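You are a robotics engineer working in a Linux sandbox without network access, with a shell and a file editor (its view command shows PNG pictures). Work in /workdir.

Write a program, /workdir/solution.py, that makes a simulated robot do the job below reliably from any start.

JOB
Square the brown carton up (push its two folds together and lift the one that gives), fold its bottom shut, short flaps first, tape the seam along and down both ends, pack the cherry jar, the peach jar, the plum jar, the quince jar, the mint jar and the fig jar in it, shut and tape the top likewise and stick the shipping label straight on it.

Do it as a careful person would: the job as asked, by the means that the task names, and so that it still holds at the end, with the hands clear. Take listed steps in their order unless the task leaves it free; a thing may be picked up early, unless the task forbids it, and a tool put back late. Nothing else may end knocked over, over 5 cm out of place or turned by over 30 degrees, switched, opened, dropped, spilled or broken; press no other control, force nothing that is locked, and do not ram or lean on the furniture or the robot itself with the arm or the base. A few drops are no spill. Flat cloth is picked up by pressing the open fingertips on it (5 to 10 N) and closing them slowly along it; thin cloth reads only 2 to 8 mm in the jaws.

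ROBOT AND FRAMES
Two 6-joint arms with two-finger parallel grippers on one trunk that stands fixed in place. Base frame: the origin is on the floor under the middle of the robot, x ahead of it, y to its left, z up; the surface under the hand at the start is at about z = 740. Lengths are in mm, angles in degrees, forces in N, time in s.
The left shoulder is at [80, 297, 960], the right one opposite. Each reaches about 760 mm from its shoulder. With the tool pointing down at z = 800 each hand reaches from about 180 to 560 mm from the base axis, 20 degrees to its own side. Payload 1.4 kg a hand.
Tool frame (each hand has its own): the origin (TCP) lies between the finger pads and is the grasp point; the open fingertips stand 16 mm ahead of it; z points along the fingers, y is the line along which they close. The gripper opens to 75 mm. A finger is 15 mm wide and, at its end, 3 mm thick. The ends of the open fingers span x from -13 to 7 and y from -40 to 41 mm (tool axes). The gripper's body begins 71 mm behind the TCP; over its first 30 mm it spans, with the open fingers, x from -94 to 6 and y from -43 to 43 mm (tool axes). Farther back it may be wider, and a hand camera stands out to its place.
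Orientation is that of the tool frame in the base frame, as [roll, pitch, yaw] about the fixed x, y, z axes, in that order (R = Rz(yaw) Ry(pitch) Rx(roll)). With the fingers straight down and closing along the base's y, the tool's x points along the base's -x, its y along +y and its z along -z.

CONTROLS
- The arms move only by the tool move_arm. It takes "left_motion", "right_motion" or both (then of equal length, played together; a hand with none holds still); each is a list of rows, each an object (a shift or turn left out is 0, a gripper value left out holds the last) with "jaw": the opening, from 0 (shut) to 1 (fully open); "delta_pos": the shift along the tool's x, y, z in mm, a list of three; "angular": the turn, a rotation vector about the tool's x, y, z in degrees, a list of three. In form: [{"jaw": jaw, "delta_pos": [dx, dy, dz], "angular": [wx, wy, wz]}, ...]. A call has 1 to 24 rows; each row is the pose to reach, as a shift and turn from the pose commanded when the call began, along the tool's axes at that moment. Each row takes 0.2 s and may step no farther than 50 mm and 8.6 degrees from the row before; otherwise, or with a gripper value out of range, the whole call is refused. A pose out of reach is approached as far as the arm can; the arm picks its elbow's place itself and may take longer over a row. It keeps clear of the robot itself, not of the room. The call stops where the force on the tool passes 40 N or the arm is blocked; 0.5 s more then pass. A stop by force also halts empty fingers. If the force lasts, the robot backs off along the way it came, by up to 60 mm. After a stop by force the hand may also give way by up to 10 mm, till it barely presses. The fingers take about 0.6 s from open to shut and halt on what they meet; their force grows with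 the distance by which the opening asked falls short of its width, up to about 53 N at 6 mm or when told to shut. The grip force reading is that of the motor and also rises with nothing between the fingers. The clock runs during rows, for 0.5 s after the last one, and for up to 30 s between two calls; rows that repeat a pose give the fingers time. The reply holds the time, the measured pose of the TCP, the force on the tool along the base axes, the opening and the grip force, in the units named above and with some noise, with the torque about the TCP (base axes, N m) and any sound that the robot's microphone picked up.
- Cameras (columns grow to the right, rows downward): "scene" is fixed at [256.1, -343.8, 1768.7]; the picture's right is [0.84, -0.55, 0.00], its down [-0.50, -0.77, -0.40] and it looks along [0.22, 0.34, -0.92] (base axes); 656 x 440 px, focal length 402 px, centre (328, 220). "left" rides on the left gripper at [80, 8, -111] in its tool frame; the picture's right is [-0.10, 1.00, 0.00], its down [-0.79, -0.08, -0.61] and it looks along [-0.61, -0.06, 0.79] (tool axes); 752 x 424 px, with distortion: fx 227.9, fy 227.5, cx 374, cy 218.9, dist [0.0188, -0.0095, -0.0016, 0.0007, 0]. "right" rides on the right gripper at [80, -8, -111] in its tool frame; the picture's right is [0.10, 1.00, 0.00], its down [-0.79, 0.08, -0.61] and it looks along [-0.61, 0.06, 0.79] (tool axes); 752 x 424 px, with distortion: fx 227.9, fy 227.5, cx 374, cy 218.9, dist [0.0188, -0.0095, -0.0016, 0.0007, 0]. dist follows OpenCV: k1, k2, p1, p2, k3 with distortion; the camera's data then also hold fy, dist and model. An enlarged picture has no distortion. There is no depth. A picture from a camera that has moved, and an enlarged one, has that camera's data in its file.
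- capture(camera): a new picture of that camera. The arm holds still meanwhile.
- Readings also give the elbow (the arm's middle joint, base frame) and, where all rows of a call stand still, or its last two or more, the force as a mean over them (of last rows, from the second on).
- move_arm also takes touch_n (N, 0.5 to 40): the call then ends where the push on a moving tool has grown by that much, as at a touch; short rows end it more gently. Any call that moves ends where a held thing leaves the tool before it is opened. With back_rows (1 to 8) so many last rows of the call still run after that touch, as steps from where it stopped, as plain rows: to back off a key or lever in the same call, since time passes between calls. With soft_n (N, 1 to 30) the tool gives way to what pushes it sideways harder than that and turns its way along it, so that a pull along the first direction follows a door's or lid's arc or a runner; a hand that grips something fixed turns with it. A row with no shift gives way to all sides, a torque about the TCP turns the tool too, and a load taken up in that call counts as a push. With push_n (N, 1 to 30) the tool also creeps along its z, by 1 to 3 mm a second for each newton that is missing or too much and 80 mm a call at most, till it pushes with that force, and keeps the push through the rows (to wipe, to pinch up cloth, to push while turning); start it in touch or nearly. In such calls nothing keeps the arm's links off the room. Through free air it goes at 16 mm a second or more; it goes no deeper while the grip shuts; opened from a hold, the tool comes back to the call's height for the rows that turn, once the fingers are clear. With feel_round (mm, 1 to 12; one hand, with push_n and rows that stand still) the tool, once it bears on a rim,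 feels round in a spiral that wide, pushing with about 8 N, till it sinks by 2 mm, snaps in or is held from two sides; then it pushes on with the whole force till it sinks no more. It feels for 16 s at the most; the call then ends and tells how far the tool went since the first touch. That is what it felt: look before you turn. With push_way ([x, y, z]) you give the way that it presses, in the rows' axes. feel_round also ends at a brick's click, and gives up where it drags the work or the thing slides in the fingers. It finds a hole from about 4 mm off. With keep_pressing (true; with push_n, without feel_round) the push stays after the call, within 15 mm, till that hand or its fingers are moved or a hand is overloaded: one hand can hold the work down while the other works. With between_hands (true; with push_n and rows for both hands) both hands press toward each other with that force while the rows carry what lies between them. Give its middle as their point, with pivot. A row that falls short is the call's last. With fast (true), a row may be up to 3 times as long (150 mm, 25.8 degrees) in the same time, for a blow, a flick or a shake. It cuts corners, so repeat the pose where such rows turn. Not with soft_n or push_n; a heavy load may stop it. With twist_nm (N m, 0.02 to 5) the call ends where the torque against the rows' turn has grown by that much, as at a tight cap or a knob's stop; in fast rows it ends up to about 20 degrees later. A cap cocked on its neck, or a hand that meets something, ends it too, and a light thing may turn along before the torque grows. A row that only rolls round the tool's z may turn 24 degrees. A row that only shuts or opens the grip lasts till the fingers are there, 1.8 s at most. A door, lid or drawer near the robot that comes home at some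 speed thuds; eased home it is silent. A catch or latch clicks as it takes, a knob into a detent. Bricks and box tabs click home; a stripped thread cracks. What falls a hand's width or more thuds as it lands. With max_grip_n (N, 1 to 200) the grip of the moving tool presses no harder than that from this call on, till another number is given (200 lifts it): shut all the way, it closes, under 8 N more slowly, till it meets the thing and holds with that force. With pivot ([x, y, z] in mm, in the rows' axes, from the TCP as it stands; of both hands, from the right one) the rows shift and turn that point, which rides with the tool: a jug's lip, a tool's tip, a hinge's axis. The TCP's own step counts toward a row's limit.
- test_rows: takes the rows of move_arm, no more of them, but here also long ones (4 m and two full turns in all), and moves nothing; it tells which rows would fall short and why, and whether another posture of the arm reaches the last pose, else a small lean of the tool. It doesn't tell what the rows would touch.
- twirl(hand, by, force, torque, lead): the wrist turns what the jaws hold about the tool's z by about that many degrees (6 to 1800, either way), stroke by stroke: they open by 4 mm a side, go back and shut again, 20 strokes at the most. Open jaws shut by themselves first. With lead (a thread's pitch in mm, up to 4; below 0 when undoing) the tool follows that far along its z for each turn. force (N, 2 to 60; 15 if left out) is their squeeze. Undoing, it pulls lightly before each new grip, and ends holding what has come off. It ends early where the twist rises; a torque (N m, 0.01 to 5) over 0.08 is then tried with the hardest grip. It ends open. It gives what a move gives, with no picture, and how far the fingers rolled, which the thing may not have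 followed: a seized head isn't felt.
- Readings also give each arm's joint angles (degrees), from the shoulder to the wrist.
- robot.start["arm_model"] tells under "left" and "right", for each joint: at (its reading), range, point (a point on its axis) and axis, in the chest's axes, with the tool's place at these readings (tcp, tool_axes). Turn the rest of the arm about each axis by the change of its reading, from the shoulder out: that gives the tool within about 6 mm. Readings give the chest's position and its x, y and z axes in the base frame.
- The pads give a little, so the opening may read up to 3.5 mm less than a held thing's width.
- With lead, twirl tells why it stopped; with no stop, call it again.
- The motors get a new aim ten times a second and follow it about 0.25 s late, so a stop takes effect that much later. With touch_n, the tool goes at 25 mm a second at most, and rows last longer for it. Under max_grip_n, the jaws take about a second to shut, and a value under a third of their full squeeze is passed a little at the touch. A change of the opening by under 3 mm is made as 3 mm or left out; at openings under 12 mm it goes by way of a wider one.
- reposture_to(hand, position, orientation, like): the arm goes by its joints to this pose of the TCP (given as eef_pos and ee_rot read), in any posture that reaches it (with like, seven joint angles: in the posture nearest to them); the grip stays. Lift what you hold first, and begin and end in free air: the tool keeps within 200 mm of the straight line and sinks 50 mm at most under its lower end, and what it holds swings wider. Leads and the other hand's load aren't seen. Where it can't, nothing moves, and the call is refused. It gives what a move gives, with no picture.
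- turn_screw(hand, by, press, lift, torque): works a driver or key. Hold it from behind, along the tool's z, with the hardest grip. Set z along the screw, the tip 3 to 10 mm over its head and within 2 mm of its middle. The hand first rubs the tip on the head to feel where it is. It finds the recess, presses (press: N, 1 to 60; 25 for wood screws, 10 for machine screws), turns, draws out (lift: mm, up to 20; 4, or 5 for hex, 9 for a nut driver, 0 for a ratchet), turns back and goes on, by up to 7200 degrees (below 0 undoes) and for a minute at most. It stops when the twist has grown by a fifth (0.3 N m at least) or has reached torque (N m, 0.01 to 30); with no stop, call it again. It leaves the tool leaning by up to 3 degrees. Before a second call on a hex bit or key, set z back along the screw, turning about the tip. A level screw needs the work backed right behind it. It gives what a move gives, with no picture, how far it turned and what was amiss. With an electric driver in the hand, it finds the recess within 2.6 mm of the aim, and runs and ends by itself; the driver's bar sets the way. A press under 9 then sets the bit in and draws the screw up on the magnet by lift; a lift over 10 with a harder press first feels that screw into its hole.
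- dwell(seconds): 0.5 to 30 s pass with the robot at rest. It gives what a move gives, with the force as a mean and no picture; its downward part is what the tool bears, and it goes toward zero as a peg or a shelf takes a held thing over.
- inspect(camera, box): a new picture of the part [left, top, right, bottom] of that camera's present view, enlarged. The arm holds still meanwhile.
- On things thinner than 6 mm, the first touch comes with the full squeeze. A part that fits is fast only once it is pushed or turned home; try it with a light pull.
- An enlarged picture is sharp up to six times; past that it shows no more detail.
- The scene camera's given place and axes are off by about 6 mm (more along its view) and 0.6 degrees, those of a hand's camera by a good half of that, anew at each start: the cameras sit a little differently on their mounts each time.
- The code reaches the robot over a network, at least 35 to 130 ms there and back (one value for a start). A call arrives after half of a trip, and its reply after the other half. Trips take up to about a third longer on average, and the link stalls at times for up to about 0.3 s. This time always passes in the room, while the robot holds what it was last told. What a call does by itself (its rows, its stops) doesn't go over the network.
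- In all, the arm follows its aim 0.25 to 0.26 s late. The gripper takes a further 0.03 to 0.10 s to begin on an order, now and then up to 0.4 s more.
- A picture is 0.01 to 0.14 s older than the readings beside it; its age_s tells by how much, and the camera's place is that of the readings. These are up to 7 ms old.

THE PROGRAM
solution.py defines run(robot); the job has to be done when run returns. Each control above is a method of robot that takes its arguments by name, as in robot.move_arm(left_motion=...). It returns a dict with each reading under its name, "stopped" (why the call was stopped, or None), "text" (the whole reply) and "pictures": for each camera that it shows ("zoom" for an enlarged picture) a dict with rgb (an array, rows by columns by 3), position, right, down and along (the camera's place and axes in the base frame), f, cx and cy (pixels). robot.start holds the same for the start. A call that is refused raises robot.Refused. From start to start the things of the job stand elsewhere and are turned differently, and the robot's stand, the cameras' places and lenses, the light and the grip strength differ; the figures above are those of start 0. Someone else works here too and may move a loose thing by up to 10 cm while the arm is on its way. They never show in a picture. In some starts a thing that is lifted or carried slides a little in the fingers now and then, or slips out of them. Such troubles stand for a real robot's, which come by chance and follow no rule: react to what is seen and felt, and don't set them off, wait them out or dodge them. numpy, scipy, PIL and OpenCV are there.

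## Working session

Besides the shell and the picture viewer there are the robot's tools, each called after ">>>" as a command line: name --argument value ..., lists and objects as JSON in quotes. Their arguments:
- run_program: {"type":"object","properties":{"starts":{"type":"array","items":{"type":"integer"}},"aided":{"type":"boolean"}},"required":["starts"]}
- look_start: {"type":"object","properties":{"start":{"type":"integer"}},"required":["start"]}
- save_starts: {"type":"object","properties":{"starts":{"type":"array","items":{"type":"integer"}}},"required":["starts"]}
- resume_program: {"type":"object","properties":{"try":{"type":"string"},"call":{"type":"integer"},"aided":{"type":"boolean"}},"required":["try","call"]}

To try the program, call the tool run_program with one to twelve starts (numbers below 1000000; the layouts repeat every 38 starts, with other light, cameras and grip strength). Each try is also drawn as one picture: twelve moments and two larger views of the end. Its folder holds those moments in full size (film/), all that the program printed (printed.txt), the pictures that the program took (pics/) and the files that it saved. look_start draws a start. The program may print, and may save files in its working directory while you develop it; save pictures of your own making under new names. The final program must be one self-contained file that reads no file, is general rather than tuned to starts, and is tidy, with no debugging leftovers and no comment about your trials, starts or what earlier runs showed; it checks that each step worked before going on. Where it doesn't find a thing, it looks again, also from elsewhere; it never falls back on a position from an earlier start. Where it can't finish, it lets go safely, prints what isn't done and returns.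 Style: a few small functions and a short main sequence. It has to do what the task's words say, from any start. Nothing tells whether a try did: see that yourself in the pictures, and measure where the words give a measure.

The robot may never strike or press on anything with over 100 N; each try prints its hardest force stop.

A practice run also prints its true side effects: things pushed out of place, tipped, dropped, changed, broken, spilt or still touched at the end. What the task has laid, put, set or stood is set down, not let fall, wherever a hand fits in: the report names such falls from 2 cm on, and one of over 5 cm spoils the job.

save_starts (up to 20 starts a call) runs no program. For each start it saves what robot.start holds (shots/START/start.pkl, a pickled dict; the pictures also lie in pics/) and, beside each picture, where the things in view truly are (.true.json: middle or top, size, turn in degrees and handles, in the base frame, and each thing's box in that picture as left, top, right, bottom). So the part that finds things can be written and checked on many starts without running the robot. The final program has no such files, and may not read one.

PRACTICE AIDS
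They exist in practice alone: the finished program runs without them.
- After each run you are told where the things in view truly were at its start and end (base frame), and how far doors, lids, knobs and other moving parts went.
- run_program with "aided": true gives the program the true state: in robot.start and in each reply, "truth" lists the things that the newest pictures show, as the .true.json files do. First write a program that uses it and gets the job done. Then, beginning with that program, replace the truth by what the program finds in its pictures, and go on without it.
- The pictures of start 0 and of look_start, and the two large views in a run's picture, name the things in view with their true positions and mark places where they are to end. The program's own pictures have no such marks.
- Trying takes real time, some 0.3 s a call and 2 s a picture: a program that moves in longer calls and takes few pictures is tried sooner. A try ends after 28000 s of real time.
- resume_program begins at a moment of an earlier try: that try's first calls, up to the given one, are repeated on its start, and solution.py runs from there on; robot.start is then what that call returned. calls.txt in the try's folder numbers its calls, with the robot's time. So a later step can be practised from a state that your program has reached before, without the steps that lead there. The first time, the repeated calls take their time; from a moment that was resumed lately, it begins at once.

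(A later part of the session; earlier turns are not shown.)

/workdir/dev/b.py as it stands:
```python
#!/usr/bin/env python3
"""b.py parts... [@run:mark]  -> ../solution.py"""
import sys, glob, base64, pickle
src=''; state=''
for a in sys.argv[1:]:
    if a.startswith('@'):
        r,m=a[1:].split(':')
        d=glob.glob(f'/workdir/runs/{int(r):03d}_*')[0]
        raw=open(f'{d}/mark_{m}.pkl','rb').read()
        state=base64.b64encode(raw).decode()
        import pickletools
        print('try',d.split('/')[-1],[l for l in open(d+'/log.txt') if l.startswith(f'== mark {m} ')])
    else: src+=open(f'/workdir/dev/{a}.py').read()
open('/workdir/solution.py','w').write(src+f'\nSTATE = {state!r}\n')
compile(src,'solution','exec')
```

```bash
cd /workdir/src; wc -l *.py | tail -40; cat plan.py
```

```text
    14 a1.py
   171 arms.py
    14 b.py
   117 dev.py
    41 dry.py
    10 ed.py
   152 fetch.py
   127 fold.py
   186 geo.py
     9 m.py
    58 main.py
    46 o.py
    89 pack.py
   148 plan.py
   119 room.py
   184 shift.py
   197 sight.py
   151 square.py
   115 survey.py
    87 tape.py
   149 things.py
     8 v.py
    18 w.py
    22 x1.py
    22 x2.py
    10 x3.py
     1 x4.py
    28 x5.py
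    17 x6.py
    32 x7.py
    22 x8.py
  2364 total


# ---------------------------------------------------------------- keeping clear

def hand_points(width):
    """Points on the skin of a hand with its jaws this wide open, in tool axes: 24 on the fingers, then the rest."""
    finger = np.vstack([np.linspace(FINGER[k], FINGER[k + 4], 3) for k in (1, 3, 5, 7)]) + (0, width / 2, 0)
    return np.vstack([finger, finger * (1, -1, 1), grid((-94, -60, -27, 7), (-44, 0, 44), (-68, -90)), grid((-75, -13), (-32, 32), (-125, -160, -195)), CAMERA])


def forearm(side, T):
    """Points along the middle of the forearm, from the elbow to the wrist."""
    q = joints(side, T)[..., None]
    (s, c), upper, fore = sincos(-SIGN[side] * q[..., 0, :]), sincos(q[..., 1, :]), sincos(q[..., 1, :] + q[..., 2, :] - 13.8)
    out, up = [264 * a + b * np.linspace(0, 252, 6) for a, b in zip(upper, fore)]
    return np.stack([60 + c * (20 + out), 300 * SIGN[side] + s * (20 + out), 960 + up], -1)


def limb(side, T, width, load=np.zeros((0, 3))):
    """Hand, load and forearm as balls: their centres and radii."""
    hand = at(T, np.vstack([hand_points(width), load]))
    return np.concatenate([hand, forearm(side, T)], -2), np.r_[np.zeros(hand.shape[-2]), [42] * 6]


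def apart(one, other):
    """The gap between two limbs."""
    return (norm(one[0][..., None, :] - other[0][..., None, :, :], axis=-1) - one[1][:, None] - other[1]).min((-1, -2))


def merit(ease, enough):
    """Ease counts for nothing past enough, and much where it is scant."""
    return np.minimum(ease, enough) + 8 * np.minimum(ease - 4, 0)


def frames(spots, z=TABLE):
    """The poses of these rows of x, y and yaw."""
    return moves_about(np.zeros(3), spots * (1, 1, 0) + z * Z, spots * Z)


def mirrored(side, target, azimuth, dip, spin, distance):
    """A gaze that is given for the left hand, for either hand."""
    k = SIGN[side]
    return gaze(vec(*target) * (1, k, 1), k * azimuth, dip, k * spin, distance)


REST = {side: mirrored(side, (440, 20, 790), -55, 40, 15, 520) for side in SIDES}
OTHER = {LEFT: RIGHT, RIGHT: LEFT}


class Cell(Rig):
    """The robot in its room."""

    def __init__(self, robot):
        super().__init__(robot)
        self.room = Room()

    def view(self, side):
        return View(self.arm[side], self.arm[OTHER[side]], self.call('capture', camera=side)['pictures'][side])

    def load(self, side, thing, grip):
        """Notes that the hand holds the thing, with the tool at grip in the thing's frame. What is held far from its weight may droop."""
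        arm = self.arm[side]
        arm.thing, arm.grip, arm.load = thing, grip, at(inv(grip), thing.outline())
        arm.weight, arm.centre = thing.weight, at(inv(grip), thing.centre)
        if arm.centre[0] < -60:
            arm.load = np.vstack([arm.load, arm.load @ rot(Y, 22).T])
        self.room.lifted.append(thing)

    def release(self, side, place, opening):
        """Lets go of what the hand holds, which now stands at this x, y and yaw."""
        arm = self.arm[side]
        arm.thing.state = vec(*place)
        self.room.lifted.remove(arm.thing)
        arm.unload()
        self.grip(side, opening)

    def ease(self, side, poses, but=(), width=0):
        """About how many degrees or double millimetres the arm has to spare at each pose, before its limits, the table or a thing."""
        centres, radii = limb(side, poses, width)
        return np.minimum(margin(side, poses), np.minimum(self.room.clearance(centres, but, radii), centres[..., 24:, 2].min(-1) - TABLE + 6) / 2)

    def easiest(self, side, options, but=(), width=0, costs=0, enough=15):
        """The index and ease of the best of these options, each of which is some poses that are all needed."""
        eases = self.ease(side, np.array(options), but, width).min(1)
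        best = (merit(eases, enough) - costs).argmax()
        return best, eases[best]

    def freedom(self, side, poses, width):
        """How far the arm and its load keep from the table, the things and the other arm at each pose."""
        other = self.arm[OTHER[side]]
        centres, radii = own = limb(side, poses, width, self.arm[side].load)
        gaps = self.room.clearance(centres, (), radii), centres[..., 2].min(-1) - TABLE, apart(own, limb(other.side, other.goal, other.jaw, other.load)) - 25
        return np.min(gaps, 0)

    def travel(self, side, T, jaw=None):
        """Takes the hand to T through free air."""
        A, width = self.goal(side), max(self.arm[side].jaw, jaw or 0)
        if norm(gap(A, T)) < 0.1 and jaw in (None, self.arm[side].jaw):
            return
        if margin(side, T) < -2:
            raise Trouble(f'the {side} hand cannot reach its work')
        exits, entries = [[[]] + [[B] for B in (raised(E, 40), raised(E, 90), raised(E, 160), E @ pose((0, 0, -70)), sweep(side, E, REST[side], 2)[0])
                                  if margin(side, B) > 3] for E in (A, T)]

        def rated(stops):
            path = np.array([P for a, b in zip([A] + stops, stops + [T]) for P in sweep(side, a, b)])
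            room = np.minimum(self.freedom(side, path, width), 6 * margin(side, path) + 10)
            return (np.maximum(28 - room, 0) ** 2).sum() / 20 + len(path), room, path

        ways = [rated([])]
        if ways[0][1].min() < 28:
            ways += [rated(first + middle + last) for first in exits for last in entries for middle in ([], [REST[side]])]
        _, room, path = min(ways, key=lambda way: way[0])
        if room.min() < min(0, room[0], room[-1]) - 3:
            raise Trouble(f'the {side} hand has no free way')
        self.go(side, *path, jaw=jaw, push=(0, 0, 0), step=45)
        if norm(self.arm[side].force()) > 14:
            self.settle(side)
            self.go(side, T)

    def rest(self, *sides):
        for side in sides or SIDES:
            self.travel(side, REST[side], jaw=None if self.arm[side].thing else 0)

    def look(self, side, target, distance=330):
        """A view of the target from the nearest good place."""
        azimuth = bearing(target - SHOULDER[side])
        ways = grid((-30, 0, 30), (70, 60, 50, 40), (-40, 0, 40), (0, 80))
        options = [[gaze(target, azimuth + aside, dip, spin, distance + more)] for aside, dip, spin, more in ways]
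        self.travel(side, options[self.easiest(side, options, costs=np.abs(ways - (0, 70, 0, 0)) @ (0.02, 0.2, 0.02, 0.05))[0]][0])
        return self.view(side)

    def best_place(self, spots, z, needs, body, but, feet, costs=0, width=0, enough=18):
        """Of these places for a thing, the one at which the hands' needs (side, pose in the thing's frame) and its body fit best, and how well."""
        places, pairs, needs = frames(spots, z), [T for side, T in needs if side == BOTH], [need for need in needs if need[0] != BOTH]
        scores = np.min([margin(side, places @ T) for side, T in needs] + [self.room.vacant(at(places, feet)).min(1) / 2], 0)
        costs = costs + 0 * scores
        rank = merit(scores, enough) - costs
        best = (-np.inf, None, None)
        for part in np.array_split(np.argsort(-rank), len(rank) // 200 + 1):
            if rank[part[0]] <= best[0]:
                break
            F = places[part]
            eases = np.min([scores[part], self.room.clearance(at(F, body), but) / 2, *[self.ease(side, F @ T, but, width) for side, T in needs],
                            *[(apart(limb(LEFT, F @ A, 0), limb(RIGHT, F @ B, 0)) - 35) / 2 for A, B in pairs]], 0)
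            merits = merit(eases, enough) - costs[part]
            best = max(best, (merits.max(), spots[part[merits.argmax()]], eases[merits.argmax()]), key=lambda entry: entry[0])
        return best[1:]
```

```bash
cd /workdir/src; cat main.py; cat dry.py; cat dev.py; cat b.py; cat w.py
```

```text
# ---------------------------------------------------------------- the job

STEPS = [survey, clear_jars, park_gun, square_up, fold_bottom_shorts, fold_bottom_longs, tape_seam, turn_over,
         pack_jars, fold_top_shorts, fold_top_longs, tape_seam, stick_label, return_gun]


def back_off(cell, side):
    """Lets a hand's push go, and takes the hand out of the work."""
    arm = cell.arm[side]
    ways = [raised(arm.true() @ pose((0, 0, -back)), up) for back, up in ((10, 60), (40, 30), (50, 0), (0, 0))]
    with suppress(Trouble):
        cell.go(side, arm.true(), push=0 * Z, jaw=None if arm.thing or arm.width < 1 else arm.width + 20, hold=2)
        cell.go(side, max(ways, key=lambda T: min(margin(side, T), 2)), step=15)


def let_go(cell):
    """Gets both hands clear and empty."""
    lost = {side: arm.thing for side, arm in cell.arm.items() if arm.thing and abs(arm.width - arm.thing.width) > 8}
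    for side in lost:
        T = cell.arm[side].true() @ inv(cell.arm[side].grip)
        cell.release(side, (*T[:2, 3], bearing(T[:3, 0])), 40)
    for side in SIDES:
        back_off(cell, side)
    for side, arm in cell.arm.items():
        if side in lost:
            locate(cell, side, lost[side])
        elif isinstance(arm.thing, Jar):
            follow_jars(cell, side)
            store_jar(cell, side)
        elif arm.thing:
            put(cell, side, arm.thing.state)
        arm.unload()


def attempt(cell, step, tries=10):
    """Does a step; after a trouble it clears up and tries again. Returns whether the step was done."""
    for k in range(tries):
        try:
            if k:
                let_go(cell)
            if k and cell.room.gun_home:
                see_carton(cell)
            step(cell)
            return True
        except (Trouble, cell.robot.Refused) as trouble:
            print(f'{step.__name__}: {trouble}')
    return False


def run(robot):
    cell = Cell(robot)
    for k, step in enumerate(STEPS):
        if not attempt(cell, step):
            attempt(cell, let_go, 2)
            print('not done:', ', '.join(left.__name__ for left in STEPS[k:]))
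            return
"""dry.py [seed] [starts]: plans the whole job without the simulator"""
import sys,traceback,collections
from o import *
import o
from multiprocessing import Pool
def one(a):
    run,seed=a; rng=np.random.default_rng(seed); c=state(run,1); r=c.room; r.kept=[]; r.carton.else_forms=[]
    for j in r.jars: j.__dict__.setdefault('moves',0)
    low=collections.defaultdict(lambda:99); notes=[]; n=[0]
    def move(self,paths,step=30,jaw=None,push=None,hold=0,**k):
        for s,w in (jaw or {}).items(): self.arm[s].jaw=w; self.arm[s].width=max(w,3)
        for s,p in paths.items():
            p=[p] if isinstance(p,np.ndarray) else list(p); m=margin(s,np.array(p)).min(); who=[f.name for f in traceback.extract_stack() if f.filename=='sol' and f.name not in('go','press','lift','grip','both','roll','travel','touch_down')][-1]
            low[who+s[0]]=min(low[who+s[0]],m); self.arm[s].goal=p[-1]; self.arm[s].push=np.zeros(3)
    Rig.move=move; Rig.call=lambda *a,**k:None; Arm.true=lambda s:s.goal; Arm.force=lambda s:np.zeros(3); Cell.view=lambda *a:None
    Rig.touch_down=lambda self,s,T,h:(self.go(s,T),0)[1]
    def grip(self,s,w,**k):
        self.arm[s].jaw=w; f=sys._getframe(1).f_locals; return f['thing'].width if 'thing' in f else 3
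    Rig.grip=grip
    def see(cell):
        cell.rest(); ca=r.carton; ca.else_forms=[]
        if n[0]: ca.state=ca.state+np.r_[rng.normal(size=3)*(6,6,2),np.zeros(9)]; n[0]=0
    o.see_carton=see; o.confirm=o.locate=o.check_flap_held=lambda *a:None; o.check_gun=lambda c:True; o.refind=lambda *a:1; o.check_flaps=lambda c,*a:see(c)
    if not hasattr(o,'_r'): o._r=o.roll; o._p=o.plan_shift
    o.roll=lambda *a,**k:(o._r(*a,**k),True)[1]
    def ps(*a,**k):
        x=o._p(*a,**k); n[0]=1; notes.append(f'{step.__name__[:1]}{STEPS.index(step)}{x[0].__name__[0] if x[0] else 0}{x[3]:.0f}'[1:]); return x
    o.plan_shift=ps; t=time.time()
    for step in STEPS[1:]:
        try:
            step(c)
            if step.__name__=='square_up': r.carton.state[4]=-12
        except Trouble as e: notes.append(f'FAIL {step.__name__}: {e} '+'<'.join(f.name for f in traceback.extract_tb(sys.exc_info()[2])[:0:-1])); break
    return f"{run[9:]:>3} {time.time()-t:.0f}s "+' '.join(notes)+' | '+' '.join(f'{k}:{v:.0f}' for k,v in low.items() if v<2)
if __name__=='__main__':
    runs={}
    for f in sorted(glob.glob('/workdir/runs/0[6-9]*/mark1.pkl')+glob.glob('/workdir/runs/[1-9]*/mark1.pkl')):
        run=f.split('/')[3]; runs[int(run[9:])%38]=run
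    seed=int(sys.argv[1]); pick=[int(a) for a in sys.argv[2:]] or sorted(runs)
    with Pool(2) as p:
        for line in p.imap(one,[(runs[s],seed+s) for s in pick]): print(line,flush=True)

# ======== dev wrapper
import pickle, base64, sys, traceback, types, zlib, io, time as _time
np.set_printoptions(precision=1, suppress=True, linewidth=220)
RIPS = 0; TRIES = 4; D = types.SimpleNamespace(n=0, now={}, scene=None, shots=0, cell=None)
def log(*a):
    t = ' '.join(str(x) for x in a)
    for _ in range(3): t = t.replace('. ', ' ').replace('.]', ']').replace('  ', ' ').replace('[ ', '[')
    with open('log.txt', 'a') as f: f.write(t + '\n')
def truth(): return {t['name'].replace('brown carton ', ''): t for t in D.now.get('truth', [])}
_call = Rig.call
def _c(self, name, **a):
    D.n += 1
    r = _call(self, name, **a)
    D.now.update({k: v for k, v in r.items() if k != 'pictures'})
    if 'heard' in r.get('text', ''):
        h = r['text'][r['text'].index('heard'):].split('\n')[0]
        if RIPS or 'rip' not in h or 'snap' in h: log(f'   [{D.n}] {h[:90]}')
    if r.get('stopped') or 'out of reach' in r.get('text', ''): log(f'   [{D.n}] STOP', (r['stopped'] or '')[:85], [l[:200] for l in r['text'].split('\n') if 'reach' in l]); open('stops.txt', 'a').write(f'[{D.n}] ' + r['text'] + '\n' + str({s: (A.lag().round(1), A.angles) for s, A in self.arm.items()}) + '\n')
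    return r
Rig.call = _c
def show(tag='', sides=SIDES):
    out = f'   [{D.n}] {tag}'
    for s in sides:
        A = D.cell.arm[s]; T = A.true(); d = gap(A.goal, T); d[:3] = -A.behind()
        out += f' | {s[0]} {at(T, A.spot).round()} off {d[:3].round()} P{A.force().round()} w{A.width}'
    log(out)
def snap(name, P=None, r=230, cam='scene'):
    if P is None: p = D.cell.call('capture', camera=cam)['pictures'][cam]
    else:
        sc = D.scene; d = np.asarray(P, float) - sc['position']; z = d @ sc['along']
        u, v, h = sc['cx'] + sc['f'] * (d @ sc['right']) / z, sc['cy'] + sc['f'] * (d @ sc['down']) / z, r * sc['f'] / z
        p = D.cell.call('inspect', camera='scene', box=[int(x) for x in (max(0, u - 1.49 * h), max(0, v - h), min(655, u + 1.49 * h), min(439, v + h))])['pictures']['zoom']
    cv2.imwrite(f'{name}.jpg', p['rgb'][:, :, ::-1])
NOM = {'left wall': (111.5,0,0), 'right wall': (-111.5,0,0), 'front wall': (0,-76.5,0), 'back wall': (0,76.5,0)}
for _w in list(NOM):
    for _e, _s in (('top', 1), ('bottom', -1)): NOM[_w.split()[0] + f' {_e} flap'] = NOM[_w][:2] + (_s * (42 if _w[0] in 'lr' else 46),)
def box(name):
    c = D.cell.room.carton; snap(name, vec(*c.state[:2], 830)); t = truth(); out = ''
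    if 'brown carton' in t: t['front wall'] = t['brown carton']
    ks = [k for k in NOM if k in t]
    if len(ks) > 3 and c.state[3] < 172:
        a = np.array([NOM[k] for k in ks], float); b = np.array([t[k]['pivot' if 'flap' in k else 'centre'] for k in ks])
        Rm = Rotation.align_vectors(b - b.mean(0), a - a.mean(0))[0].as_matrix(); p = b.mean(0) - Rm @ a.mean(0)
        out = f'true {p.round()} az {wrapped(bearing(Rm[:, 1]) - 90 + 45, 180) - 45:.0f} up {Rm[2, 2]:.2f}'
    log(f'   [{D.n}] {name}', 'est', c.state[:8].round(), 'sup', getattr(D, 'sup', [])[-3:], out, ' '.join(sorted(''.join(w[0] for w in k.split()) + ':%.0f' % v['now'] for k, v in t.items() if 'now' in v)))
_view = Cell.view
def _v(self, side):
    v = _view(self, side); D.views = (getattr(D, 'views', []) + [v])[-4:]; return v
Cell.view = _v
def dump_views(name):
    for k, v in enumerate(getattr(D, 'views', [])):
        im = np.clip(v.rgb[:, :, ::-1] * np.where(v.clear, 1, .6)[..., None], 0, 255).astype(np.uint8)
        for t in D.cell.room.things():
            o = Outline(v, t, t.state, 7)
            if o.shown.any():
                u, z = v.project(o.points)
                for j in np.flatnonzero(o.shown & (z > 20)): cv2.circle(im, tuple(np.clip(u[j], -9, 2000).round().astype(int).tolist()), 1, (0, 255, 0) if o.rim[j] else (255, 255, 0), -1)
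        cv2.imwrite(f'{name}{k}.jpg', im)
class _P(pickle.Pickler):
    def persistent_id(self, o):
        return o.__name__ if isinstance(o, type) and o.__name__ in globals() and globals()[o.__name__] is o and o.__module__ == Cell.__module__ else None
class _U(pickle.Unpickler):
    def persistent_load(self, n): return globals()[n]
def mark(k):
    f = io.BytesIO(); _P(f).dump(({a: b for a, b in D.cell.__dict__.items() if a != 'robot'}, D.scene, D.n)); open(f'mark{k}.pkl', 'wb').write(f.getvalue())
_best = Cell.best_place
def _b(self, spots, *a, **k):
    r = _best(self, spots, *a, **k); D.plans = getattr(D, 'plans', []) + [(len(spots) == 1, r)]; return r
Cell.best_place = _b
def _wrap(name, before=None, after=None):
    f = globals()[name]
    def g(*a, **k):
        if before: before(*a, **k)
        r = f(*a, **k)
        if after: after(r, *a, **k)
        return r
    g.__name__ = name; globals()[name] = g
_wrap('plan_shift', after=lambda r, *a, **k: log('   shift', r[0].__name__, ''.join(s[0] for s in r[1]), D.cell.room.carton.state[:3].round(), 'to', r[2].round(), 'ease %.0f' % r[3]))
_wrap('bring', after=lambda r, *a, **k: log('   at', D.cell.room.carton.state[:3].round(), 'ease %.0f' % [p for p in D.plans if p[0]][-1][1][1]))
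_wrap('put', before=lambda cell, side, place: log('   put', cell.arm[side].thing.name, side[0], cell.arm[side].thing.state.round(), '->', np.round(place), 'w', cell.arm[side].width))
_wrap('likelier', after=lambda r, views, carton, flaps, bend: log('   likelier', flaps, bend, round(r)))
_wrap('check_gun', after=lambda r, cell: _gun(cell))
def _gun(cell):
    a = cell.arm[RIGHT]; t = truth().get('red tape gun'); d = t and 'handles' in t and (a.true() @ inv(a.grip))[:3, :3].T @ (vec(*t['centre']) - t['handles'][0])
    log('   gun in hand', cell.fit[0].round(1), round(cell.fit[1], 2), 'rest pitch', t and 'handles' in t and np.round(-np.degrees(np.arctan2(d[2], d[0])), 1), t and 'handles' in t and at(inv(a.true() @ inv(a.grip)), t['handles'][0]).round())
def _keep(v):
    return dict({k: getattr(v, k) for k in ('tool', 'faults', 'mount', 'lens')}, side=v.arm.side, fault=v.arm.fault, clear=zlib.compress(np.packbits(v.clear)), at=v.at)
_vi = View.__init__
def _vinit(self, arm, other, picture): _vi(self, arm, other, picture); self.at = picture['position']
View.__init__ = _vinit
_refind = refind
def refind(views, thing, wide=False):
    before = thing.state.copy(); r = _refind(views, thing, wide); D.sup = getattr(D, 'sup', []) + [round(float(r), 2)]
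    with open('refind.pkl', 'ab') as f: pickle.dump(dict(n=D.n, by=traceback.extract_stack()[-2].name, name=thing.name, axes=getattr(thing, 'axes', None), before=before, after=thing.state.copy(), found=r, truth=truth(), views=[_keep(v) for v in views]), f)
    return r
def _trouble(cell):
    e = sys.exc_info(); D.k = getattr(D, 'k', 0) + 1
    log('TROUBLE', D.k, str(e[1])[:50], ' < '.join(f'{f.name}:{f.lineno}' for f in traceback.extract_tb(e[2])[:0:-1] if f.name not in ('g', '_m', 'move', 'go', 'grip', 'press'))); show(); box(f'tr{D.k}'); dump_views(f'v{D.k}_')
    any(w in str(e[1]) for w in ('jar', 'gun', 'held', 'label')) and log('   truth', {k.split()[0 if 'jar' in k else -1]: np.round(v['centre']).tolist() for k, v in truth().items() if ('jar' in k or 'gun' in k or 'label' in k) and 'centre' in v})
def print(*a): _trouble(D.cell) if sys.exc_info()[0] else log(*a)
def run(robot):
    cell = D.cell = Cell(robot); first = 0
    if STATE and robot.start['time_s'] > 1:
        sts = [(k, *_U(io.BytesIO(zlib.decompress(base64.b64decode(b)))).load()) for k, b in STATE.values()]
        first, st, D.scene, D.n = min(sts, key=lambda e: sum(norm(gap(e[1]['arm'][s].reading, cell.arm[s].reading)) for s in SIDES)); cell.__dict__.update(st); cell.room.kept = cell.room.kept or []; cell.room.carton.__dict__.setdefault('else_forms', [])
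    else: D.scene = {k: v for k, v in robot.start['pictures']['scene'].items() if k != 'rgb'}
    for k, step in list(enumerate(STEPS))[first:LAST + 1]:
        mark(k); t0 = _time.process_time(); log(f'== {k} {step.__name__} call {D.n} t {D.now.get("time_s", 0):.0f}')
        try:
            step = globals()[step.__name__]
            assert attempt(cell, step, TRIES)
        except Exception as e:
            log('FAILED', repr(e), ' < '.join(f'{f.name}:{f.lineno}' for f in traceback.extract_tb(sys.exc_info()[2])[:0:-1])); show(); box('fail'); mark(99); return
        if k > 2: box(f's{k}')
        if k == 0: r = cell.room; log('   c', r.carton.state[:3].round(), 'b', r.board and r.board.state.round(), 'g', r.gun.state.round(), 'l', r.label.state.round(), 'edge', round(400 - r.inland(vec(400, 0, 0))), [j.state[:2].round().tolist() for j in r.jars])
    mark(LAST + 1); log(f'== {LAST + 1} end call {D.n} t {D.now.get("time_s", 0):.0f}')
#!/usr/bin/env python3
"""b.py final | b.py LAST [RUN_startN:step] [extra.py ...]"""
import sys,base64,zlib,re
P='geo arms sight things room plan survey fetch shift square fold tape pack main'.split()
src=''.join(open(f'/workdir/src/{p}.py').read() for p in P)
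if sys.argv[1]!='final':
    st={}; extra=''
    for a in sys.argv[2:]:
        if ':' in a:
            run,k=a.split(':'); st[a]=(int(k),base64.b64encode(zlib.compress(open(f'/workdir/runs/{run}/mark{k}.pkl','rb').read())).decode())
            print(run,re.findall(rf'== {k} \w+ call \d+',open(f'/workdir/runs/{run}/log.txt').read()))
        else: extra+=open('/workdir/src/'+a).read()
    src+=open('/workdir/src/dev.py').read()+f'\nLAST={int(sys.argv[1])}\nSTATE={st!r}\n'+extra
open('/workdir/solution.py','w').write(src); compile(src,'solution.py','exec'); print(src.count('\n'),'lines')

TRIES=5
_dt = draw_tape
def draw_tape(cell, F):
    D.r = []; _dt(cell, F); log('   tape', *D.r)
_roll = roll
def roll(cell, F, *stops, push=(0, 0), step=6):
    r = _roll(cell, F, *stops, push=push, step=step)
    a=cell.arm[RIGHT]; G=inv(F)@a.true()@inv(a.grip)
    if any(push) and (len(stops) != 2): D.r.append(f"{at(G,ROLLER).round()}P{(F[:3,:3].T@a.force())@unit((push[0],0,push[1])):.0f}r{cell.heard.count('rip')}")
    return r
_lift = Rig.lift
def _l(self, h, *s):
    _lift(self, h, *s)
    if traceback.extract_stack()[-2].name == 'tape_seam':
        snap(f'q{D.n}', vec(*self.room.carton.state[:2],830), 200); z = [v['centre'][2] for k, v in truth().items() if 'wall' in k]
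        if np.ptp(z) > 3 or min(abs(max(z) - 861), abs(max(z) - 787.5)) > 3: log('   BOX HANGS', z)
Rig.lift = _l
```

```bash
cd /workdir/src; cat shift.py pack.py tape.py
```

```text
# ---------------------------------------------------------------- moving the carton

OUT = np.array([-Y, X, Y, -X])
HUG_SPOT = vec(5, 0, 16)
HUG_AXES = {side: frame(-0.72 * k * Y - 0.69 * Z, -X) @ rot(Y, -7) for side, k in SIGN.items()}
HUG_OUT = {side: k * HUG_AXES[side][1] for side, k in SIGN.items()}


def level(carton):
    """The level frame at the carton's middle that all work on it is given in."""
    return placed(*carton.state[:3], carton.pose()[2, 3])


def shell(carton):
    """Points on the carton in its level frame, and on the ground that it needs to turn on."""
    points = skin(*carton.bounds()) @ carton.axes.T
    return np.vstack([points, disc(0, 0, points[:, 2].min(), min(norm(points[:, :2], axis=1).max(), 135))])


def drags():
    """Holds with a fingertip of each hand pressed on the flat carton."""
    return [{side: pose((0, 0, 0), rot(Z, a)) @ touching((0, k * min(108 / (abs(sincos(a)[0]) + 0.01), 130), 5 - k), rot(X, -22 * k) @ rot(Y, -lean) @ DOWN)
             for side, k in SIGN.items()} for a in (-80, -60, -40, -20, 0, 20, 40) for lean in (5, 22)]


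def pinch(k, lean):
    return pose(76.7 * OUT[k] + 88 * Z, rot(Y, -lean) @ DOWN)


def pinches(carton):
    """Holds on one of the long flaps that stand up."""
    return [{side: pinch(k, lean)} for k in (0, 2) if abs(carton.state[4 + k]) < 25 for side in SIDES for lean in (10, 25, 38, -15, -35)]


def hugs(yaw, middle, swings):
    """Holds between both hands' fingertips on the long walls or, at a yaw of 90, the short ones; the wrists stand back by each pair of swings."""
    return [{side: pose((0, 0, 0), rot(Z, yaw)) @ held(middle + k * (115.5 if yaw else 80.5) * Y, rot(Y, swing) @ HUG_AXES[side], HUG_SPOT)
             for (side, k), swing in zip(SIGN.items(), pair)} for pair in swings]


def drag(cell, hold, path):
    for side, T in hold.items():
        cell.travel(side, raised(path[0] @ T, 30), jaw=0)
    confirm(cell)
    cell.press({side: path[0] @ T for side, T in hold.items()}, dict.fromkeys(hold, -7 * Z))
    cell.move({side: path[0] @ T for side, T in hold.items()}, push={side: 4 * unit((path[-1] @ T - path[0] @ T)[:3, 3] + 1e-6) - 7 * Z for side, T in hold.items()})
    cell.move({side: [F @ T for F in path] for side, T in hold.items()}, step=12, hold=2)
    cell.lift(40, *hold)


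def carry(cell, hold, path):
    (side, T), = hold.items()
    cell.travel(side, raised(path[0] @ T, 70), jaw=64)
    confirm(cell)
    cell.go(side, path[0] @ T, step=15)
    cell.grip(side, 0)
    cell.go(side, *[raised(F @ T, 3) for F in path], path[-1] @ T, step=15)
    for _ in range(3):
        cell.go(side, push=cell.arm[side].push + 0.3 * cell.arm[side].behind() * (1, 1, 0), hold=1)
    cell.go(side, push=0 * Z, hold=1)
    cell.grip(side, 30)
    cell.go(side, raised(cell.goal(side), 70))


def hug(cell, hold, path):
    def both(places, off=0, force=0, **options):
        cell.move({side: [F @ T @ pose(off * HUG_OUT[side]) for F in places] for side, T in hold.items()},
                  push={side: -force * (places[-1] @ T)[:3, :3] @ HUG_OUT[side] for side, T in hold.items()}, **options)

    for side, T in hold.items():
        cell.travel(side, path[0] @ T @ pose(35 * HUG_OUT[side]), jaw=0)
        cell.arm[side].spot = HUG_SPOT
    confirm(cell)
    both(path[:1], 3, step=10)
    both(path[:1] * 4, force=15)
    both(path, force=15, step=15)
    both(path[-1:] * 4)
    both(path[-1:], 35, step=10)
    for arm in cell.arm.values():
        arm.unload()


def carton_place(cell, needs, body, z, feet, spots=None):
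    """The best place near the carton's present one for these needs, and its ease."""
    carton = cell.room.carton
    if spots is None:
        spots = grid(np.arange(270, 600, 15), np.arange(-200, 201, 20), np.arange(-112.5, 38, 7.5) + 60 * carton.axes[2, 1].round())
    costs = norm(spots[:, :2] - carton.state[:2], axis=1) / 80 + np.abs(spots[:, 2] - carton.state[2]) / 30
    return cell.best_place(spots, z, needs, body, [carton], feet, costs)


def footing(carton):
    return 0.75 * skin(*carton.bounds()) @ carton.axes.T


def ways_to_move(carton):
    """The movers and holds that suit the carton as it is. An open tube would fold up in a hug."""
    if carton.state[3] > 172:
        return [(drag, hold) for hold in drags()]
    shut, swings = max(carton.state[[4, 6]].min(), carton.state[8]) > 40, grid(*[(-60, -35, -10, 20)] * 2)
    return [(carry, hold) for hold in pinches(carton)] + [(hug, hold) for yaw, x in ((0, 0), (0, 35), (0, -35), (90, 0)) for hold in hugs(yaw, x * X, swings) if shut]


def plan_shift(cell, ways, needs, body, then=()):
    """The way that takes the carton to the best place for the needs and for these further moves: mover, hold, place and ease."""
    carton, F, plans = cell.room.carton, level(cell.room.carton), []
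    for mover, hold in ways:
        near = [(side, P) for side, T in hold.items() for P in (T, T @ pose(35 * HUG_OUT[side]) if mover is hug else raised(T, 70))]
        first = min(cell.ease(side, F @ T, [carton]) for side, T in near)
        if first > 0:
            held_needs = near + [(side, move @ T) for side, T in hold.items() for move in then]
            place, ease = carton_place(cell, needs + held_needs, body, F[2, 3], footing(carton))
            plans.append((mover, hold, place, min(ease, 3 * first + 2)))
            if plans[-1][3] > 14:
                break
    return max(plans + [(None, None, None, -np.inf)], key=lambda plan: plan[3] + (plan[0] is carry))


def path_to(carton, place):
    return list(frames(np.linspace(carton.state[:3], place, 9), level(carton)[2, 3]))


def bring(cell, needs, body=np.zeros((0, 3)), enough=7):
    """Moves the carton until the hands' needs, and these points of what they carry, fit where it stands. Returns its level frame."""
    carton, miss = cell.room.carton, 0
    for tries_left in (3, 2, 1, 0):
        ease = carton_place(cell, needs, np.vstack([body, 0 * Z]), level(carton)[2, 3], footing(carton), carton.state[None, :3])[1]
        if ease > enough or not tries_left:
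            break
        mover, hold, place, better = plan_shift(cell, ways_to_move(carton), needs, np.vstack([body, shell(carton)]))
        if better < ease + 2 or better < 2 < ease:
            break
        aim = place + miss
        mover(cell, hold, path_to(carton, aim))
        carton.state[:3] = aim
        see_carton(cell)
        miss = 0.7 * np.clip(aim - carton.state[:3], (-20, -20, -6), (20, 20, 6))
    if ease < -1:
        raise Trouble('there is no room to work on the carton')
    return level(carton)


def resting(F, points):
    """The pose F, raised or lowered until the lowest of these points in it is on the table."""
    return raised(F, TABLE - at(F, points)[:, 2].min())


def tumble(carton, axle):
    """The poses, in the carton's level frame, through which it swings a quarter turn about this rising axle, hangs, and is set down."""
    points = corners(*carton.bounds()) @ carton.axes.T
    poses = [raised(resting(held(axle, rot(Y, angle), axle), points), -level(carton)[2, 3]) for angle in range(0, 91, 5)]
    heights = np.array([at(P, axle)[2] for P in poses])
    swing = [raised(P, lift) for P, lift in zip(poses, np.maximum.accumulate(heights) - heights + np.linspace(8, 14, len(poses)))]
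    return swing + swing[-1:] * 8 + [raised(poses[-1], 20), raised(poses[-1], 8), raised(poses[-1], -3)]


def tip_over(cell):
    """Turns the carton a quarter turn away from the robot. It is held behind its centre of mass, so that its weight swings it the same way."""
    carton = cell.room.carton
    lying = carton.axes[2, 2] < 0.5
    axle = vec(-30, 0, 0) if lying else vec(-28, 0, -12)
    holds, moves = hugs(0, axle, ((-62, -40), (-55, -48), (-45, -58), (-35, -35))), tumble(carton, axle)
    if not lying:
        bring(cell, [(side, T @ pose(off * HUG_OUT[side])) for side, T in holds[1].items() for off in (0, 35)])
    body = np.vstack([at(move, shell(carton)) for move in moves[::6] + moves[-1:]])
    _, hold, place, ease = plan_shift(cell, [(hug, hold) for hold in holds], [], body, [moves[10], moves[18], moves[-1]])
    if ease < 0:
        raise Trouble('there is no room to turn the carton over')
    path = path_to(carton, place)
    end, form = (*(path[-1] @ moves[-1])[:2, 3], place[2]), carton.state[3:]
    carton.else_forms = [(np.eye(3), np.r_[end, form]), (rot(Y, 90), np.r_[end, form]), (np.eye(3), np.r_[end, 180 - form[0], form[[5, 8, 7, 6, 1, 4, 3, 2]]])]
    hug(cell, hold, [path[0], *[raised(F, 8) for F in path], *[path[-1] @ move for move in moves]])
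    carton.axes, carton.state = carton.else_forms.pop(1 + lying)
    see_carton(cell)


def turn_over(cell):
    for _ in range(4):
        if cell.room.carton.state[8] < 45:
            tip_over(cell)
    if cell.room.carton.state[8] < 45:
        raise Trouble('the carton does not turn over')


# ---------------------------------------------------------------- packing

SLOTS = [(row, end) for row in (1, -1) for end in (1, -1, 0)]


def into_slot(row, end, up=0, back=0):
    """The tool with a jar in a slot. A jar at an end goes in leaning, so that the hand clears the short flap, and rocks upright."""
    return pose((end * (45 - back), 39 * row, up - 39.7 - 4 * (end == 0)), rot(Y, -15 * end)) @ pose((25 * end, 0, 55), frame(-Z, row * Y))


def way_in(row, end):
    over = [pose((35 * end, 39 * row, height), rot(Y, -lean) @ frame(-Z, row * Y)) for height, lean in ((192, 14), (115, 4 + 6 * end))]
    return over + [into_slot(row, end, 25, 12), into_slot(row, end, 8)]


PACK_NEEDS = [(LEFT, T) for slot in SLOTS for T in way_in(*slot)]


def pack_jar(cell, row, end):
    F, room = bring(cell, PACK_NEEDS, enough=2 if cell.room.packed else 7), cell.room
    jar = max(room.jars, key=lambda jar: min(jar_grip(cell, LEFT, jar, (0,))[1], 9) - jar.state[1] / 200)
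    take(cell, LEFT, jar, lambda: jar_grip(cell, LEFT, jar, (0,))[0])
    way = [F @ T for T in way_in(row, end)]
    cell.travel(LEFT, way[0])
    confirm(cell)
    cell.go(LEFT, *way[1:], step=15)
    cell.go(LEFT, F @ into_slot(row, end, -1), step=4)
    cell.release(LEFT, (*at(F, (70 * end, 39 * row, 0))[:2], 0), 73 if end else 57)
    room.jars.remove(jar)
    room.packed.append(jar)
    cell.go(LEFT, F @ into_slot(row, end, 30), step=10)
    cell.go(LEFT, F @ into_slot(row, end, 45, 15), way[1], way[0])
    see_carton(cell)


def pack_jars(cell):
    while cell.room.jars:
        pack_jar(cell, *SLOTS[len(cell.room.packed)])


# ---------------------------------------------------------------- labelling

def nip(x, z, skew, y=0):
    """The fingertips here, pointing along x and 30 degrees down, to hold the label's end by its faces."""
    return held((x, y, z), rot(Y, 30) @ rot(Z, skew) @ frame(X, -Y))


def laying(skew):
    """The way that lays the drooping label on the flap, from its far end on."""
    return [nip(x, TOP + height, skew, -42) for x, height in ((0, 90), (-6, 68), (-22, 45), (-31, 28), (-39, 6))]


def dab(x, height=0):
    return touching((x, -38, TOP + height), rot(X, 20) @ rot(Y, -25) @ DOWN)


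def peel_label(cell, skew):
    label = cell.room.label
    if not refind([cell.look(RIGHT, at(label.pose(), (0, 0, 75)), 260)], label):
        raise Trouble('the label is not on its feeder')
    L = label.pose()
    cell.travel(RIGHT, L @ nip(-87, 82, skew), jaw=30)
    cell.go(RIGHT, L @ nip(-40, 75, skew), step=8)
    cell.go(RIGHT, L @ nip(-37, 85, skew), step=4)
    cell.grip(RIGHT, 0)
    cell.go(RIGHT, L @ nip(-35, 115, skew), step=5)
    cell.go(RIGHT, L @ nip(-32, 155, skew), L @ nip(-45, 200, skew), step=10)


def stick_label(cell):
    label, skews = cell.room.label, (-15, 0, 15, 30)
    options = [[label.pose() @ nip(x, z, skew) for x, z in ((-87, 82), (-37, 85), (-32, 155), (-45, 200))] for skew in skews]
    skew = skews[cell.easiest(RIGHT, options, [label], 30, np.abs(vec(*skews) - 25) / 15, 8)[0]]
    cell.room.kept = cell.room.gun_home.solids()
    F = bring(cell, [(RIGHT, T) for T in laying(skew) + [nip(-78, TOP + 70, skew, -42), dab(38), dab(-38)]], enough=4)
    peel_label(cell, skew)
    way = [F @ T for T in laying(skew)]
    cell.go(RIGHT, *sweep(RIGHT, cell.goal(RIGHT), raised(way[0], 30)), way[0])
    cell.go(RIGHT, *way[1:], step=4)
    cell.go(RIGHT, F @ nip(-41, TOP + 12, skew, -42), jaw=12, hold=2)
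    cell.go(RIGHT, F @ nip(-53, TOP + 18, skew, -42), F @ nip(-76, TOP + 26, skew, -42), step=4)
    cell.go(RIGHT, F @ nip(-78, TOP + 70, skew, -42), step=15)
    cell.travel(RIGHT, F @ dab(38, 40), jaw=0)
    for x in (38, 0, -38):
        cell.press({RIGHT: [F @ dab(x, 20), F @ dab(x)]}, {RIGHT: -10 * Z})
        cell.lift(20, RIGHT)
    cell.rest()


# ---------------------------------------------------------------- taping

ROLLER, TOP = vec(104.5, -60, 29), 47.7


def gun_at(x, z, slope, y=0):
    """The gun upright over the seam, with its roller's middle here and its handle rising by slope toward the robot."""
    s, c = sincos(slope)
    return held((x, y, z), frame(-Y, vec(c, 0, -s)), ROLLER)


def astride(bend):
    """The open fingers on both long flaps at this bend: pose and opening."""
    point = flap_point(2, bend, 0, 53)
    return held((-47, 0, point[2]), rot(Y, -28) @ DOWN, (0, 0, 16)), 2 * point[1]


BESIDE_SEAM = touching((-80, 62, TOP), rot(X, -30) @ rot(Y, -25) @ DOWN @ rot(Z, 10))
TAPE_WAY = [gun_at(*stop) for stop in ((148, 90, 85), (145, -10, 85), (127, 72, 83), (-105, 63, 75), (-113, 63, 55), (-128, 63, 48), (-136, 30, 42), (-128.5, -10, 42))]
TAPE_NEEDS = [(RIGHT, G @ WORK_GRIP) for G in TAPE_WAY] + [(BOTH, (BESIDE_SEAM, G @ WORK_GRIP)) for G in TAPE_WAY[4:6]]
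TAPE_NEEDS += [(LEFT, T) for T in (astride(90)[0], raised(astride(50)[0], 30), BESIDE_SEAM, raised(BESIDE_SEAM, 30))]
TAPE_BODY = np.vstack([at(G, Gun().outline()) for G in TAPE_WAY[:3]])


def press_seam(cell, F):
    first = min(cell.room.carton.state[[4, 6]].min(), 60)
    T, opening = astride(first)
    cell.travel(LEFT, raised(F @ T, 30), jaw=opening)
    confirm(cell)
    for bend in np.linspace(first, 90, 4):
        T, opening = astride(bend)
        cell.go(LEFT, F @ T, jaw=opening, push=-0.5 * max(bend - 45, 0) * Z, step=6)


def roll(cell, F, *stops, push=(0, 0), step=6):
    """Takes the roller through these stops. Returns whether tape was heard to come off the roll."""
    cell.heard = ''
    cell.go(RIGHT, *[F @ gun_at(*stop) @ cell.arm[RIGHT].grip for stop in stops], push=F[:3, :3] @ (push[0], 0, push[1]), step=step)
    return 'rip' in cell.heard


def tape_end(cell, F, x, slope, first, last):
    """Rolls on the end wall at x from one height to another, and again harder if no tape comes."""
    way = -np.sign(x)
    for force in (7, 10):
        roll(cell, F, (x - 10 * way, first, slope))
        roll(cell, F, (x, first, slope), step=4)
        roll(cell, F, *[(x, first, slope)] * 2, push=(force * way, 0))
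        if roll(cell, F, (x, last, slope), push=(force * way, 0)):
            return roll(cell, F, (x, last, slope), (x - 8 * way, last, slope))
        roll(cell, F, (x - 10 * way, last, slope))
    raise Trouble('the tape does not stick to the end')


def draw_tape(cell, F):
    """Rolls up the far end, along the seam and down the near end; the left hand makes way once the roller holds the flaps."""
    roll(cell, F, (148, 90, 85), (145, 0, 85), step=25)
    tape_end(cell, F, 128, 85, -10, 34)
    roll(cell, F, (134, 72, 83), (104, 70, 83), (98, 64, 83))
    roll(cell, F, (96, 63, 83), (96, 62, 83), push=(0, -12))
    cell.lift(25, LEFT)
    cell.go(LEFT, raised(F @ BESIDE_SEAM, 30), jaw=0)
    cell.press({LEFT: F @ BESIDE_SEAM}, {LEFT: -18 * Z})
    if not roll(cell, F, (60, 62, 82), (20, 62, 80), (-20, 62, 78), (-60, 62, 76), (-102, 62, 75), push=(0, -11), step=10):
        raise Trouble('the tape does not stick to the seam')
    roll(cell, F, (-110, 64, 55), (-128, 65, 48), (-138, 50, 42), step=8)
    tape_end(cell, F, -128, 42, 32, -10)
    roll(cell, F, (-145, 35, 58), (-140, 70, 75), (-100, 100, 82), (-40, 130, 82, -50), step=12)
    cell.room.carton.state[4:8] = 90


def tape_seam(cell):
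    if cell.room.carton.state[[4, 6]].min() < 89:
        F = bring(cell, TAPE_NEEDS, TAPE_BODY, 0.5)
        take_gun(cell, [WORK_GRIP])
        cell.travel(RIGHT, F @ gun_at(140, 130, 80, -110) @ cell.arm[RIGHT].grip)
        press_seam(cell, F)
        if not check_gun(cell) or margin(RIGHT, F @ TAPE_WAY @ cell.arm[RIGHT].grip).min() < 0:
            raise Trouble('the gun has slipped in the fingers')
        cell.arm[RIGHT].spot = at(inv(cell.arm[RIGHT].grip), ROLLER)
        draw_tape(cell, F)
        cell.lift(40, LEFT)
        cell.rest(LEFT)
        put(cell, RIGHT, cell.room.gun_park)
    check_flaps(cell, (0, 2), 52)
```

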